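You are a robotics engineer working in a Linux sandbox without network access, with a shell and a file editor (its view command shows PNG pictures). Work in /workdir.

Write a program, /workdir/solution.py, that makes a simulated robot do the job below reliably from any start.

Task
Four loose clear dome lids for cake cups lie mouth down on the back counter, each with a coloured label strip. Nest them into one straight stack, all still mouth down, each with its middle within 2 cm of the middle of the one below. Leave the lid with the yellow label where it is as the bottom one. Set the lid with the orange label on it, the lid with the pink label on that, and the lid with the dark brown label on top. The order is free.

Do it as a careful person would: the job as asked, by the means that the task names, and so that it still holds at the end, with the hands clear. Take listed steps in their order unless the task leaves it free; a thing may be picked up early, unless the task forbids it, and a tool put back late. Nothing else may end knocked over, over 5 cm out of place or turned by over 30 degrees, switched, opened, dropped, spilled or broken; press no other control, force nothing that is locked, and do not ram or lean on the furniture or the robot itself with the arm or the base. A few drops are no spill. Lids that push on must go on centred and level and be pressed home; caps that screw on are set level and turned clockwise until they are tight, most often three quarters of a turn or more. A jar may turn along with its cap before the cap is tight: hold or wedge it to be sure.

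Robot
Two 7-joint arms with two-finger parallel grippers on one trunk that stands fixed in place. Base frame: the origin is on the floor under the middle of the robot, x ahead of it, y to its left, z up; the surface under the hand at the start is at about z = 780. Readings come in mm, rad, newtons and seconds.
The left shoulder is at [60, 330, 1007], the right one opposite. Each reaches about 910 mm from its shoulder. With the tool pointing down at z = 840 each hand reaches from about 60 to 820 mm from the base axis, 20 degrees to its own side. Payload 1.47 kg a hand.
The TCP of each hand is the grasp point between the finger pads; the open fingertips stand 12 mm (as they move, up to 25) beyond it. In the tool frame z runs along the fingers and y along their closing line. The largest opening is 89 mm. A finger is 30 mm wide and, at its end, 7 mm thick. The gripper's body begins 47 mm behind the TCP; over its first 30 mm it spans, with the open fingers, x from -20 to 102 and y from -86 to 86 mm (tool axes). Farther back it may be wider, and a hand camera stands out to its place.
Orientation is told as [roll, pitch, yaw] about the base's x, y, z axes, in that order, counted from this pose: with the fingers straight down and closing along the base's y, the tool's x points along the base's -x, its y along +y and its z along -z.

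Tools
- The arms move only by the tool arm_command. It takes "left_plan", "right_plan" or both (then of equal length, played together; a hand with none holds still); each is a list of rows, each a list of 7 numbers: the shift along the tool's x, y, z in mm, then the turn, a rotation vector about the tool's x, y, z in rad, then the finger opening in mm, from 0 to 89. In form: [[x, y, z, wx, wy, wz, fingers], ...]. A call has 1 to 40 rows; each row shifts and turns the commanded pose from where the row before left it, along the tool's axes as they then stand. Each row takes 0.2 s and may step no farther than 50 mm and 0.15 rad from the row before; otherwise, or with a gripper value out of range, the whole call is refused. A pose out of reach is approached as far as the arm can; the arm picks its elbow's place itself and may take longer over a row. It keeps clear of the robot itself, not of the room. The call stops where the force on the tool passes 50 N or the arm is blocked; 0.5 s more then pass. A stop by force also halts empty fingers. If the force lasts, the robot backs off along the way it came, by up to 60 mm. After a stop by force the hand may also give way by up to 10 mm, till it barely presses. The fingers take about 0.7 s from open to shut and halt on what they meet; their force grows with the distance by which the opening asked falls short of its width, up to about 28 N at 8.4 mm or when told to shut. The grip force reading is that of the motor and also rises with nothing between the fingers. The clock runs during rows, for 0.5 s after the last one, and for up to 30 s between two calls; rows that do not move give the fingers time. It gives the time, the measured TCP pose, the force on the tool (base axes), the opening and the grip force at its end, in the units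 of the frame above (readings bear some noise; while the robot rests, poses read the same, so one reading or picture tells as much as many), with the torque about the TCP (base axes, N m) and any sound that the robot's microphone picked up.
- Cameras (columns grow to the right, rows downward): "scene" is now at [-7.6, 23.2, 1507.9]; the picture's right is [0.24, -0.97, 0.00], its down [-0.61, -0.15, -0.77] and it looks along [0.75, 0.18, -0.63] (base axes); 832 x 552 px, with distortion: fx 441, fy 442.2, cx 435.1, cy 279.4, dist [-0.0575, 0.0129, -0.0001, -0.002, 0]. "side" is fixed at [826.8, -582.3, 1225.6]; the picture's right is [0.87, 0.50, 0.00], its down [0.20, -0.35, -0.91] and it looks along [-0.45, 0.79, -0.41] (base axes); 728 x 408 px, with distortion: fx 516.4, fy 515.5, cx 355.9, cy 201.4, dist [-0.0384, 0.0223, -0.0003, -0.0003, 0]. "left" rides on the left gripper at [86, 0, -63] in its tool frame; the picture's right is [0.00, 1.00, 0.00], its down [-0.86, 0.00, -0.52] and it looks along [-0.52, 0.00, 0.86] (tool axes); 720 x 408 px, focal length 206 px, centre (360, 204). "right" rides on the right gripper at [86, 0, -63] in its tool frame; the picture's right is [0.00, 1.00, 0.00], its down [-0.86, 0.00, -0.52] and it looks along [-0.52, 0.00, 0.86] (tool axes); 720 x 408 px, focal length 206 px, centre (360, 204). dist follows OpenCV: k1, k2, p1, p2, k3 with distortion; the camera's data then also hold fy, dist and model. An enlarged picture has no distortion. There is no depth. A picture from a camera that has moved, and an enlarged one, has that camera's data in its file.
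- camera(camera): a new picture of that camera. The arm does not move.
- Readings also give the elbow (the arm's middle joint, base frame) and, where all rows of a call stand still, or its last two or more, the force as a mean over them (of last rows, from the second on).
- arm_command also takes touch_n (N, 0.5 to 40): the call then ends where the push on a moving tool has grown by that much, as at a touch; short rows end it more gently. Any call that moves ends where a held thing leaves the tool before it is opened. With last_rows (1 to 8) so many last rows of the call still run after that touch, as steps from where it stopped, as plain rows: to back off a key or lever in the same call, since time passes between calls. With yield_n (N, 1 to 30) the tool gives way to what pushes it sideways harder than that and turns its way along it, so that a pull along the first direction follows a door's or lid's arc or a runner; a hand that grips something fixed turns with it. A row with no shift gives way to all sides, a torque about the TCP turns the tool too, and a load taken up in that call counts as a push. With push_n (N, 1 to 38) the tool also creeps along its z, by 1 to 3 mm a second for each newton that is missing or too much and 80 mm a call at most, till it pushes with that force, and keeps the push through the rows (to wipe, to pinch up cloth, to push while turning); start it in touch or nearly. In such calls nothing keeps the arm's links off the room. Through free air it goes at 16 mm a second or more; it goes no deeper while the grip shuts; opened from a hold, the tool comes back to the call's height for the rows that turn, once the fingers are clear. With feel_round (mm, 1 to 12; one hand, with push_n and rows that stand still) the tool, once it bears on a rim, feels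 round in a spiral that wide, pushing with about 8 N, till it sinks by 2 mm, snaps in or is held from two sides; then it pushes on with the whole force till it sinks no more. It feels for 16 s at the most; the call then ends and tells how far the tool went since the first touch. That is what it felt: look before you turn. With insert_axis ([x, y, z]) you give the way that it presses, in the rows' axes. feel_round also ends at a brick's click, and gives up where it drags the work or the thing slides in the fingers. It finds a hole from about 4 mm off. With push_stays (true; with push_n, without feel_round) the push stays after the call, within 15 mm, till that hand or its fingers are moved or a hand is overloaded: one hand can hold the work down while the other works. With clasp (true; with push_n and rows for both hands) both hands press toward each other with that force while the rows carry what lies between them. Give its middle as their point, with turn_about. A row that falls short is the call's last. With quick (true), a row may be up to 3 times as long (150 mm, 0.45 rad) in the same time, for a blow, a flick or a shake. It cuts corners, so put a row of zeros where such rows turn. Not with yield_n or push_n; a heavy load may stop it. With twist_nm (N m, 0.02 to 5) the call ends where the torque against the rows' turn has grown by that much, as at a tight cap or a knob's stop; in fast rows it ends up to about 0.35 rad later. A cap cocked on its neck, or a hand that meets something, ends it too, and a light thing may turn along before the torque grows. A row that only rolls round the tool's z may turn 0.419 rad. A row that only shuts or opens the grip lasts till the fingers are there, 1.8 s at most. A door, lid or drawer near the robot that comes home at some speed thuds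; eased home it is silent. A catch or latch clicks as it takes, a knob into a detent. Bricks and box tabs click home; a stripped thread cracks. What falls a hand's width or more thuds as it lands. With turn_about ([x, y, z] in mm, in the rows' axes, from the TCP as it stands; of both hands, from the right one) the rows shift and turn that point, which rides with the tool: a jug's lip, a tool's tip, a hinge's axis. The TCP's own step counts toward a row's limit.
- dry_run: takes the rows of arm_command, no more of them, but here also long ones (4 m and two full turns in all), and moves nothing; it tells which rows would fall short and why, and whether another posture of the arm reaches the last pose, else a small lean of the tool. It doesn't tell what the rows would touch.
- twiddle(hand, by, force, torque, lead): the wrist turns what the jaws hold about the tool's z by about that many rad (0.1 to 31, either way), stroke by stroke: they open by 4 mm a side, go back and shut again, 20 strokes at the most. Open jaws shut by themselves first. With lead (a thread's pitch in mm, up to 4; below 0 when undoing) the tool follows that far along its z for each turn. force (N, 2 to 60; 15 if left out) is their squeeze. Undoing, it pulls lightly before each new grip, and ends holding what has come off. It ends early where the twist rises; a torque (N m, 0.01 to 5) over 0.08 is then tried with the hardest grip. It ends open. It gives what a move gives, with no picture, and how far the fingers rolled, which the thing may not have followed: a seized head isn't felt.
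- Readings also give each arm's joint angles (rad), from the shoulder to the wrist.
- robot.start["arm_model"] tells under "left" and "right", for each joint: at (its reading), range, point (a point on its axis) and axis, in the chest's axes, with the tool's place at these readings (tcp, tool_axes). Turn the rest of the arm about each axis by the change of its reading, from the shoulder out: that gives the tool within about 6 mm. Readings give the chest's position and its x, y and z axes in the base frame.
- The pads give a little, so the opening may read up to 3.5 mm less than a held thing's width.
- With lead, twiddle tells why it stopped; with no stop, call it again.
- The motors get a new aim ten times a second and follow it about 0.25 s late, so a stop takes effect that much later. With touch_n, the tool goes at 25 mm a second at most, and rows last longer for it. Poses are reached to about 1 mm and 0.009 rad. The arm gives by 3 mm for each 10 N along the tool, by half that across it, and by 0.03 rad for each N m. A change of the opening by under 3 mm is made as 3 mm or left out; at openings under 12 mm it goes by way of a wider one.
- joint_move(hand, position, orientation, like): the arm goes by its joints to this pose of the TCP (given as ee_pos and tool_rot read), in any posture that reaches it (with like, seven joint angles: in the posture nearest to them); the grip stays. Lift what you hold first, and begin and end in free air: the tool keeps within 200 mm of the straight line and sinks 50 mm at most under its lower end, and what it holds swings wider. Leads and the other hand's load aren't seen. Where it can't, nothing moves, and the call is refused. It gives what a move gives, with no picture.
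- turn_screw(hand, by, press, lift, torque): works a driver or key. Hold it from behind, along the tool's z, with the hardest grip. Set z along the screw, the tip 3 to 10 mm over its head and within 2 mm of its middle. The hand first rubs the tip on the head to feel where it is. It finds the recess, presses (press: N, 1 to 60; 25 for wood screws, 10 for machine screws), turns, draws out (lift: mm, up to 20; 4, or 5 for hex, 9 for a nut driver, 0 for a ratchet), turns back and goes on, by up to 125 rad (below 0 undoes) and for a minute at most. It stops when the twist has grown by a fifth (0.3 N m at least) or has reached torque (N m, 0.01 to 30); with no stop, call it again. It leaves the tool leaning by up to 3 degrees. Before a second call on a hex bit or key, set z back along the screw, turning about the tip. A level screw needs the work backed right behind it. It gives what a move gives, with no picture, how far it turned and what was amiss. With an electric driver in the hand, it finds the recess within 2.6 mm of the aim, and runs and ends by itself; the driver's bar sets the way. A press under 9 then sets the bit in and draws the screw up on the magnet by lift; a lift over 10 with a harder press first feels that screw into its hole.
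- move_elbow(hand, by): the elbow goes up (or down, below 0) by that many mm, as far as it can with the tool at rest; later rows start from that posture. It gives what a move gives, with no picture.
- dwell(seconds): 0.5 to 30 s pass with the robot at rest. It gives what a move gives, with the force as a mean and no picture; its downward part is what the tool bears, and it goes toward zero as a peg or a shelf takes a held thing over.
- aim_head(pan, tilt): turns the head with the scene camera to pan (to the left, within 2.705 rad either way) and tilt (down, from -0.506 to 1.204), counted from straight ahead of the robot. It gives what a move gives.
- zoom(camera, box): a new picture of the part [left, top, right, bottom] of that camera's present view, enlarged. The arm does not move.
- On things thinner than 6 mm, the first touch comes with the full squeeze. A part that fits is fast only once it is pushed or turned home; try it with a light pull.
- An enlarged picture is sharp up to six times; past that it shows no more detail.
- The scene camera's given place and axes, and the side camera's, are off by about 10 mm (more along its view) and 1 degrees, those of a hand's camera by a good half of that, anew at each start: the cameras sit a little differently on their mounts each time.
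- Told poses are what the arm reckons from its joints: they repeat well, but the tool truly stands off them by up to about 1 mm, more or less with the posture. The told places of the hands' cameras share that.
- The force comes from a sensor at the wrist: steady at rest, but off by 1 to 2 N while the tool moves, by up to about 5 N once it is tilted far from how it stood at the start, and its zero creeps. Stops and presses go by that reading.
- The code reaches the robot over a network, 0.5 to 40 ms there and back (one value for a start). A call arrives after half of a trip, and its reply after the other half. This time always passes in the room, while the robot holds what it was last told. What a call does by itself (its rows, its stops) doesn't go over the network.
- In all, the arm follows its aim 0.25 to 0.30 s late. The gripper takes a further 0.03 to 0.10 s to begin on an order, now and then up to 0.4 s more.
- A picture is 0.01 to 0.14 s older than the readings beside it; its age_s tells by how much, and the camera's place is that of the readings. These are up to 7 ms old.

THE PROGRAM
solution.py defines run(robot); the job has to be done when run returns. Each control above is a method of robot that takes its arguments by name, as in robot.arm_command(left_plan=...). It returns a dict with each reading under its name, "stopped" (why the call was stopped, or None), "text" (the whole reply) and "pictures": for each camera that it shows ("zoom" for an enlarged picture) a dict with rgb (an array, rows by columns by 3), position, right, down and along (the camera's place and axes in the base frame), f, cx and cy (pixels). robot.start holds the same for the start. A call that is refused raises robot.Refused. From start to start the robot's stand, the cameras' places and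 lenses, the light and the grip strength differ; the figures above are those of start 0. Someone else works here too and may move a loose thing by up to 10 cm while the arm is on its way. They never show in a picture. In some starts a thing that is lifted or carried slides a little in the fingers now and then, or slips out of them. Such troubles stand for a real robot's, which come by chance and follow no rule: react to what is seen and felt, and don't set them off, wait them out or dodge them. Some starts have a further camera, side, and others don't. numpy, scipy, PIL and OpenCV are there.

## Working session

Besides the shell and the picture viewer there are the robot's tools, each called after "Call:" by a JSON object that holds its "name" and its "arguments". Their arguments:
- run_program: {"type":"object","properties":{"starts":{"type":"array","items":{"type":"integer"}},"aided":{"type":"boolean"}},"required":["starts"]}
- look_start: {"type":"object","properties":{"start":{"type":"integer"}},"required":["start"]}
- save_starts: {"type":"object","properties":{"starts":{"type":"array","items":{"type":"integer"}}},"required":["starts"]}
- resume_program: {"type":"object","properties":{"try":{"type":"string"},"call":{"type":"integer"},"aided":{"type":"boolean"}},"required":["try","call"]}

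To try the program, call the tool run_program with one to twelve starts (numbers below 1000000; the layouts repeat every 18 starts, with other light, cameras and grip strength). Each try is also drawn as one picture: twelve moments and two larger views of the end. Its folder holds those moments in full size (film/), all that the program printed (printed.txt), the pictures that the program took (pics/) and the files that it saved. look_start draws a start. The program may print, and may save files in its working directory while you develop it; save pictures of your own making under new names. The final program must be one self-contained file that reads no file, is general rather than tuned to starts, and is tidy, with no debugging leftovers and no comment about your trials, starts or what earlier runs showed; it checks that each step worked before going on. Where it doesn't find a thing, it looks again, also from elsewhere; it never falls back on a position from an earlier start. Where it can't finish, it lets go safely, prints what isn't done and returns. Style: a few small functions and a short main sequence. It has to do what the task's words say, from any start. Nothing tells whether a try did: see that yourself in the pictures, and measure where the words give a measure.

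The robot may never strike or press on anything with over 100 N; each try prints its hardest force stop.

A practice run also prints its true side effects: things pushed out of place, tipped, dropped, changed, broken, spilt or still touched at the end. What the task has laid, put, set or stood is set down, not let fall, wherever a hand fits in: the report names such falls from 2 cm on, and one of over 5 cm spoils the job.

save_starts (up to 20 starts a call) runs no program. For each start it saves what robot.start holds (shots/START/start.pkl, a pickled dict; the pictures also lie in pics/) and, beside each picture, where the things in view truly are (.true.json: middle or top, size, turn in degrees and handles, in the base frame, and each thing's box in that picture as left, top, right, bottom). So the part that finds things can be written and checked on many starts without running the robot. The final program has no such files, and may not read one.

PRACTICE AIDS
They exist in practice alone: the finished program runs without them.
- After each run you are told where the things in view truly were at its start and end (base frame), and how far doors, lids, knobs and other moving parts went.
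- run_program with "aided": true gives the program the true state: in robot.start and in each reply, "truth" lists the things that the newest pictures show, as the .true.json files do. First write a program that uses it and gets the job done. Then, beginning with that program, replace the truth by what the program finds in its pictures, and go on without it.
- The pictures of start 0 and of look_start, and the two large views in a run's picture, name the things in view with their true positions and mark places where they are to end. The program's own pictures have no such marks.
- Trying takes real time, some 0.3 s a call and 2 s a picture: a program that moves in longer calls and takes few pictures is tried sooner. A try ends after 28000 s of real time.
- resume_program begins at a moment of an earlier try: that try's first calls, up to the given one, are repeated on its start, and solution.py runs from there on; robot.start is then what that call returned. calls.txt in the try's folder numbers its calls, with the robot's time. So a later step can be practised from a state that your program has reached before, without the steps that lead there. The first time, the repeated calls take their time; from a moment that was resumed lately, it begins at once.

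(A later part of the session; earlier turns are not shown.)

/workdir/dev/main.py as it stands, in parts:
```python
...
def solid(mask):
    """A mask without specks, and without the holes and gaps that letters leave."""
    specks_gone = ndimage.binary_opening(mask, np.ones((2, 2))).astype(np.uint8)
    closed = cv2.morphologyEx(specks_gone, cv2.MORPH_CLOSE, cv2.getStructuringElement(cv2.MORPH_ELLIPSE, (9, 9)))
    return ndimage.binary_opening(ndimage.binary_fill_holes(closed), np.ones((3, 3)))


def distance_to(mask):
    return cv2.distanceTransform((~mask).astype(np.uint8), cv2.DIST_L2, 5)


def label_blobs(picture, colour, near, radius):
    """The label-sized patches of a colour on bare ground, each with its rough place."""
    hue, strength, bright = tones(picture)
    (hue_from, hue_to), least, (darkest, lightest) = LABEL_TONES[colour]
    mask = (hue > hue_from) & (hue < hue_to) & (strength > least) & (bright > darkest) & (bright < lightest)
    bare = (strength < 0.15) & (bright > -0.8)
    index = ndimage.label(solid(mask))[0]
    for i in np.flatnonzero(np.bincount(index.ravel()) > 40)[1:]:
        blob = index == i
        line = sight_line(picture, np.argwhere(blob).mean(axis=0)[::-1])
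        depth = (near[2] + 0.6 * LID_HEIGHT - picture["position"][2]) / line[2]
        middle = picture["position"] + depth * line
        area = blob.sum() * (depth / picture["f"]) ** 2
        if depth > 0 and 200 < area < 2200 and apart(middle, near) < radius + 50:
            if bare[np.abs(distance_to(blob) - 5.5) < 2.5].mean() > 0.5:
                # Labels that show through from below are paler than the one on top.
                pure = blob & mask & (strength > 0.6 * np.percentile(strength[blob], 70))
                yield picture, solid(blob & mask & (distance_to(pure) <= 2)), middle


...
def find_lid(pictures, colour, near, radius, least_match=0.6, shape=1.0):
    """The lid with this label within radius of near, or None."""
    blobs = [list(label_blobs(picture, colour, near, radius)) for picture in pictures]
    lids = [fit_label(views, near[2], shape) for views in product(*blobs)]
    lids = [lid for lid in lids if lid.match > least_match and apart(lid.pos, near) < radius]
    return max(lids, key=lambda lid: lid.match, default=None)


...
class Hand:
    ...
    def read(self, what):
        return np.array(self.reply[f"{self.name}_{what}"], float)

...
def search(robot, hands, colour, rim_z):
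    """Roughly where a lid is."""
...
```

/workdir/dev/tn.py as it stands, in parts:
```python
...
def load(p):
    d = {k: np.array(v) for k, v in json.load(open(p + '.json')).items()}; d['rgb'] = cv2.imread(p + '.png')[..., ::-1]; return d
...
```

```bash
cd /workdir; sed -n 1,125p runs/024_start10/log.txt | cut -c1-220
```

```text
1 t1.7 joint l [379.9, 400.7, 1000.2] op88.9 gf0.1 Fz0.3  
2 t3.4 joint r [379.9, -400.0, 999.4] op88.9 gf0.1 Fz0.3  
3 aim_head  
4 zoom scene 
   FIND search yellow [513.   83.2 776.3] tilt 0.0 m 0.86 ERR [ 6.   0.2 -3.7] true tilt 0
5 aim_head  
6 zoom scene 
   FIND search orange [498.3 277.  776. ] tilt 0.0 m 0.85 ERR [ 8.3 -5.  -4. ] true tilt 0
7 t8.5 joint l [530.1, 98.8, 950.1] op88.9 gf0.1 Fz0.1  
8 t9.5 arm_c l [479.8, 131.4, 905.1] op77.9 gf0.1 Fz-0.1  
9 zoom left 
   CAL left [  6.8   1.3 -11. ]
10 t10.8 arm_c l [498.3, 242.2, 904.8] op77.9 gf0.1 Fz0.0  
11 zoom left 
12 t12.2 arm_c l [497.4, 311.1, 904.8] op77.9 gf0.1 Fz-0.1  
13 zoom left 
   FIND two orange [490.4 282.4 780.4] tilt 0.2 m 0.95 ERR [0.4 0.5 0.4] true tilt 0
14 t13.7 arm_c l [490.9, 283.8, 867.9] op77.9 gf0.0 Fz0.2  
15 t15.1 arm_c l [490.6, 281.8, 849.2] op39.9 gf0.1 Fz0.1  
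16 t17.2 arm_c l [491.1, 280.8, 840.9] op39.9 gf0.0 Fz-0.1 stopped in row 8 (left hand): TOUCH 
17 t18.0 arm_c l [491.2, 281.6, 845.3] op39.9 gf0.0 Fz0.1  
18 t19.2 arm_c l [491.1, 281.6, 845.3] op77.9 gf0.0 Fz0.2  
19 t20.4 arm_c l [490.4, 281.9, 905.9] op77.9 gf0.0 Fz0.0  
20 t23.1 arm_c l [514.1, 48.9, 905.5] op77.9 gf0.1 Fz0.0  
21 zoom left 
22 t24.9 arm_c l [513.3, 116.1, 904.3] op77.9 gf0.0 Fz-0.2  
23 zoom left 
   FIND two yellow [507.9  81.9 777.6] tilt 1.1 m 0.96 ERR [ 1.1 -0.8 -2.4] true tilt 0
24 t26.6 arm_c l [490.3, 248.5, 904.8] op77.9 gf0.0 Fz-0.2  
25 zoom left 
26 t27.9 arm_c l [490.6, 316.8, 905.4] op77.9 gf0.1 Fz0.3  
27 zoom left 
   FIND two orange [490.9 282.6 776.4] tilt 1.1 m 0.96 ERR [ 1.2  0.6 -3.6] true tilt 0
28 t29.8 arm_c l [490.4, 282.9, 849.2] op77.9 gf0.0 Fz0.2  
29 t30.9 arm_c l [490.3, 282.7, 834.4] op77.9 gf0.0 Fz0.1  
30 t32.1 arm_c l [490.7, 282.3, 836.6] op51.3 gf17.4 Fz2.6  
> set_on
31 t33.9 arm_c l [507.7, 202.8, 876.8] op49.8 gf10.8 Fz-0.1  orange:(507, 203, 821, 5, 0)
32 zoom left 
   FIND held orange [507.9 202.9 818.9] tilt 0.1 m 0.93 ERR [ 1.  -0.2 -2.1] true tilt 0
33 zoom left 
   FIND side yellow [508.9  83.4 779. ] tilt 0.1 m 0.95 ERR [ 1.9  0.4 -1. ] true tilt 0
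34 t36.4 arm_c l [507.7, 81.9, 871.0] op49.8 gf10.2 Fz0.0  orange:(508, 81, 815, 5, 0)
35 t38.2 arm_c l [507.5, 81.9, 863.0] op49.8 gf10.4 Fz0.3  orange:(507, 82, 807, 5, 0)
36 t39.2 arm_c l [507.4, 82.0, 863.0] op54.0 gf0.2 Fz0.3  orange:(507, 82, 795, 5, 1)
37 t40.8 arm_c l [508.8, 81.8, 856.4] op54.0 gf0.0 Fz0.2  
38 t41.8 arm_c l [507.6, 81.7, 856.5] op77.5 gf0.0 Fz0.4  
39 t42.6 arm_c l [507.7, 81.7, 856.5] op77.5 gf0.0 Fz0.2  
40 t43.8 arm_c l [508.3, 81.7, 905.0] op77.9 gf0.1 Fz-0.2  
41 t44.6 arm_c l [507.5, 47.5, 904.2] op77.9 gf0.0 Fz0.3  
42 zoom left 
43 t45.6 arm_c l [507.4, 116.2, 906.1] op77.9 gf0.1 Fz-0.2  
44 zoom left 
   FIND two orange [508.   82.3 785.1] tilt 4.0 m 0.94 ERR [ 2.3 -0.5 -8.9] true tilt 0
45 t48.0 arm_c l [508.3, 83.7, 870.8] op77.9 gf0.2 Fz0.2  
46 t49.4 arm_c l [507.9, 82.4, 854.9] op39.5 gf0.0 Fz0.1  
47 t50.4 arm_c l [508.1, 82.2, 854.7] op39.9 gf0.1 Fz0.4 stopped in row 2 (left hand): TOUCH 
48 t51.1 arm_c l [508.1, 82.1, 860.0] op39.9 gf0.1 Fz-0.1  
49 t52.1 arm_c l [507.9, 82.4, 859.7] op77.9 gf0.1 Fz-0.1  
50 t54.1 arm_c l [507.6, 81.4, 904.8] op77.9 gf0.0 Fz-0.1  
51 t54.9 arm_c l [509.0, 47.1, 905.0] op77.9 gf0.1 Fz0.1  
52 zoom left 
53 t56.0 arm_c l [506.8, 116.9, 904.2] op77.9 gf0.1 Fz0.0  
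54 zoom left 
   FIND two yellow None (508.0, 83.0, 780.0, 5.0, 0)
55 t57.1 arm_c l [508.8, 46.7, 905.5] op77.9 gf0.1 Fz0.1  
56 zoom left 
57 t58.2 arm_c l [506.9, 116.7, 904.9] op77.9 gf0.0 Fz-0.2  
58 zoom left 
   FIND two yellow None (508.0, 83.0, 780.0, 5.0, 0)
59 t59.5 arm_c l [507.6, 117.2, 949.7] op77.9 gf0.1 Fz0.1  
60 t61.4 joint l [379.8, 399.7, 999.5] op77.9 gf0.1 Fz0.2  
61 aim_head  
62 zoom scene 
   FIND search yellow None (508.0, 83.0, 780.0, 5.0, 0)
63 t65.2 joint l [530.5, 101.2, 950.8] op77.9 gf0.0 Fz0.2  
64 t67.0 arm_c l [480.4, 98.9, 949.6] op77.9 gf0.0 Fz0.2  
65 zoom left 
   FIND search yellow None (508.0, 83.0, 780.0, 5.0, 0)
66 t69.3 arm_c l [638.8, 99.2, 950.8] op77.9 gf0.1 Fz-0.1  
67 zoom left 
   FIND search yellow None (508.0, 83.0, 780.0, 5.0, 0)
68 t72.7 arm_c l [520.0, 301.1, 950.0] op77.9 gf0.0 Fz-0.3  
69 zoom left 
   FIND search yellow None (508.0, 83.0, 780.0, 5.0, 0)
70 t77.1 joint l [379.8, 399.7, 999.8] op77.5 gf0.1 Fz0.0  
71 t79.8 joint r [530.0, -101.5, 950.6] op88.9 gf0.0 Fz-0.2  
72 t80.7 arm_c r [479.7, -99.8, 949.9] op77.9 gf0.1 Fz0.0  
73 zoom right 
   FIND search yellow None (508.0, 83.0, 780.0, 5.0, 0)
74 t82.5 arm_c r [639.9, -99.2, 950.3] op77.9 gf0.0 Fz-0.1  
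75 zoom right 
   FIND search yellow None (508.0, 83.0, 780.0, 5.0, 0)
76 t85.0 arm_c r [520.2, -300.1, 950.2] op77.9 gf0.1 Fz0.0  
77 zoom right 
   FIND search yellow None (508.0, 83.0, 780.0, 5.0, 0)
78 t87.5 joint r [380.4, -400.2, 1000.0] op77.9 gf0.1 Fz0.3  
79 t88.3 arm_c l [379.8, 399.7, 999.8] op77.9 gf0.1 Fz-0.1  
Setback: the yellow lid is nowhere to be seen
80 aim_head  
81 zoom scene 
   FIND search orange [506.8  82.2 795.2] tilt 0.0 m 0.87 ERR [-1.2 -0.8  1.2] true tilt 0
82 t92.3 joint l [530.0, 101.2, 950.9] op77.9 gf0.1 Fz0.0  
83 t94.1 arm_c l [507.2, 46.0, 904.6] op77.9 gf0.0 Fz0.1  
84 zoom left 
85 t95.1 arm_c l [506.5, 116.9, 905.7] op77.9 gf0.1 Fz0.1  
86 zoom left 
   FIND two orange [507.2  82.3 795.8] tilt 3.2 m 0.96 ERR [ 0.2 -0.4  1.8] true tilt 0
87 t96.9 arm_c l [507.4, 82.8, 881.2] op77.5 gf0.0 Fz-0.1  
88 t98.3 arm_c l [506.8, 82.5, 865.1] op39.5 gf0.0 Fz0.1  
89 t101.1 arm_c l [507.5, 82.8, 854.3] op39.9 gf0.3 Fz5.6 stopped in row 11 (left hand): TOUCH 
90 t101.8 arm_c l [507.2, 82.7, 858.8] op39.9 gf0.1 Fz0.0  orange:(509, 82, 794, 5, 0) yellow:(509, 82, 780, 5, 0)
91 t103.0 arm_c l [507.3, 82.8, 858.8] op77.9 gf0.0 Fz-0.1  
92 t104.2 arm_c l [506.7, 83.2, 905.2] op77.9 gf0.1 Fz0.1  
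93 t105.2 arm_c l [507.8, 46.2, 905.2] op77.9 gf0.0 Fz0.1  
94 zoom left 
95 t106.2 arm_c l [507.6, 116.3, 905.4] op77.9 gf0.1 Fz0.2  
96 zoom left 
   FIND two yellow None (509.0, 82.0, 780.0, 5.0, 0)
97 t107.5 arm_c l [508.5, 47.1, 904.5] op77.9 gf0.1 Fz-0.1  
98 zoom left 
99 t108.5 arm_c l [508.2, 117.0, 905.1] op77.9 gf0.0 Fz0.0  
100 zoom left 
   FIND two yellow None (509.0, 82.0, 780.0, 5.0, 0)
101 t110.7 arm_c l [509.0, 116.8, 949.1] op77.9 gf0.0 Fz0.0  
```

```bash
cd /workdir; grep -n -B8 -A6 "passed its limit" runs/024_start1/log.txt | cut -c1-240; echo ------; grep -n -B10 -A6 "passed its limit" runs/024_start10/log.txt | cut -c1-240; grep -h CAL runs/024*/log.txt
```

```text
28-   FIND two yellow [493.4  21.7 779. ] tilt 1.4 m 0.98 ERR [ 1.8 -1.  -1. ] true tilt 0
29-24 t27.6 arm_c l [477.0, 186.3, 904.6] op78.0 gf0.1 Fz-0.1  
30-25 zoom left 
31-26 t28.5 arm_c l [477.2, 256.4, 905.0] op78.0 gf0.1 Fz0.4  
32-27 zoom left 
33-   FIND two orange [477.5 221.1 777.6] tilt 1.5 m 0.96 ERR [ 0.9 -0.6 -2.4] true tilt 0
34-28 t30.3 arm_c l [477.7, 221.4, 849.4] op78.0 gf0.0 Fz0.2  
35-29 t32.2 arm_c l [476.9, 220.7, 835.0] op78.0 gf0.1 Fz-0.2  
36:30 t33.1 arm_c l [477.3, 220.4, 836.1] op52.5 gf14.9 Fz3.3 stopped in row 1 (left hand): the force on the tool passed its limit at 50 N (the readings orange:(477, 220, 780, 5, 0)
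37-31 t34.3 arm_c l [477.5, 220.4, 836.5] op50.5 gf10.3 Fz3.9  
38-> set_on
39-32 t36.0 arm_c l [493.3, 142.8, 877.7] op50.5 gf10.1 Fz0.0  orange:(493, 143, 822, 5, 0)
40-33 zoom left 
41-   FIND held orange [492.5 143.3 822.9] tilt 0.0 m 0.95 ERR [-0.5  0.3  0.9] true tilt 0
42-34 zoom left 
------
155-123 zoom scene 
156-   FIND search orange [507.9  82.  794.8] tilt 0.0 m 0.87 ERR [-1.1  0.   0.8] true tilt 0
157-124 t140.8 joint l [529.4, 99.0, 949.1] op77.9 gf0.0 Fz-0.1  
158-125 t141.8 arm_c l [509.1, 47.9, 906.4] op77.9 gf0.1 Fz0.2  
159-126 zoom left 
160-127 t142.9 arm_c l [507.4, 116.8, 904.7] op77.9 gf0.0 Fz0.1  
161-128 zoom left 
162-   FIND two orange [509.1  81.4 794.2] tilt 2.5 m 0.96 ERR [ 0.9 -0.4  0.2] true tilt 0
163-129 t144.3 arm_c l [508.9, 82.0, 880.5] op77.9 gf0.1 Fz0.1  
164-130 t145.7 arm_c l [509.9, 81.4, 863.5] op39.9 gf0.0 Fz0.1  
165:131 t148.0 arm_c l [508.9, 81.1, 854.4] op39.9 gf0.2 Fz2.8 stopped in row 9 (left hand): the force on the tool passed its limit at 53 N (the readings orange:(518, 75, 794, 3, 0) yellow:(518, 75, 780, 3, 0)
166-132 t148.8 arm_c l [509.3, 81.0, 859.7] op39.9 gf0.0 Fz0.2  
167-133 t150.0 arm_c l [509.3, 81.1, 859.3] op77.9 gf0.1 Fz0.2  
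168-134 t151.2 arm_c l [509.4, 80.5, 905.3] op77.9 gf0.1 Fz-0.1  
169-135 t152.0 arm_c l [508.5, 47.5, 904.6] op77.9 gf0.1 Fz0.1  
170-136 zoom left 
171-137 t153.0 arm_c l [507.1, 116.4, 904.8] op77.9 gf0.0 Fz0.1  
--
534-   FIND search orange [531.8  68.1 796.3] tilt 0.0 m 0.88 ERR [-2.2  0.1  2.3] true tilt 0
535-418 t473.7 joint l [530.7, 99.5, 950.2] op77.9 gf0.0 Fz-0.1  
536-419 t475.1 arm_c l [531.0, 33.4, 904.5] op77.9 gf0.0 Fz-0.6  
537-420 zoom left 
538-421 t476.1 arm_c l [531.6, 103.5, 904.9] op77.9 gf0.0 Fz-0.4  
539-422 zoom left 
540-   FIND two orange [533.8  68.8 793.6] tilt 4.2 m 0.95 ERR [ 1.2  0.8 -0.5] true tilt 0
541-423 t477.5 arm_c l [534.4, 68.7, 880.6] op77.9 gf0.1 Fz0.1  
542-424 t478.9 arm_c l [533.8, 68.7, 862.5] op39.9 gf0.0 Fz-0.2  
543-425 t481.1 arm_c l [534.4, 68.2, 855.7] op39.9 gf0.5 Fz0.7 stopped in row 8 (left hand): TOUCH orange:(535, 66, 794, 2, 0) yellow:(535, 66, 780, 2, 0)
544:426 t481.6 arm_c l [533.8, 68.8, 854.9] op39.9 gf0.1 Fz0.0 stopped in row 1 (left hand): the force on the tool passed its limit at 88 N (the readings orange:(540, 67, 794, 1, 0) yellow:(540, 67, 780, 1, 0)
545-427 t482.8 arm_c l [533.8, 68.7, 854.6] op77.9 gf0.1 Fz-0.3  
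546:Setback: the left hand's move ended early: stopped in row 1 (left hand): the force on the tool passed its limit at 88 N (the readings are from after the stop); the commanded pose is now the measured one
547-428 t484.4 arm_c l [533.6, 69.1, 950.4] op77.9 gf0.2 Fz0.0  
548-429 t486.3 joint l [380.1, 400.1, 999.5] op77.9 gf0.0 Fz-0.2  
549-430 aim_head  
550-431 zoom scene 
551-   FIND search orange [537.6  66.5 796.5] tilt 0.0 m 0.88 ERR [-3.4  0.5  2.5] true tilt 0
552-432 t490.3 joint l [530.3, 101.7, 951.2] op77.9 gf0.0 Fz-0.1  
   CAL left [10.   0.9  4.3]
   CAL right [-3.9 -0.2 -2.4]
   CAL left [  6.8   1.3 -11. ]
   CAL left [0.3 0.  2.9]
   CAL right [-11.    4.1  22.8]
   CAL left [-0.8 -3.4 10.3]
   CAL right [ 6.2  1.5 -6.1]
   CAL left [-2.7  1.7  2.9]
   CAL right [4.6 2.8 6.9]
   CAL left [-0.4 -2.4  5.9]
   CAL right [-3.4  4.9 13.1]
   CAL left [  6.7   1.3 -12. ]
   CAL right [ 3.7 -3.2  1.1]
   CAL left [ 2.2 -0.2  5. ]
   CAL right [ 0.5 -1.2  4.4]
```

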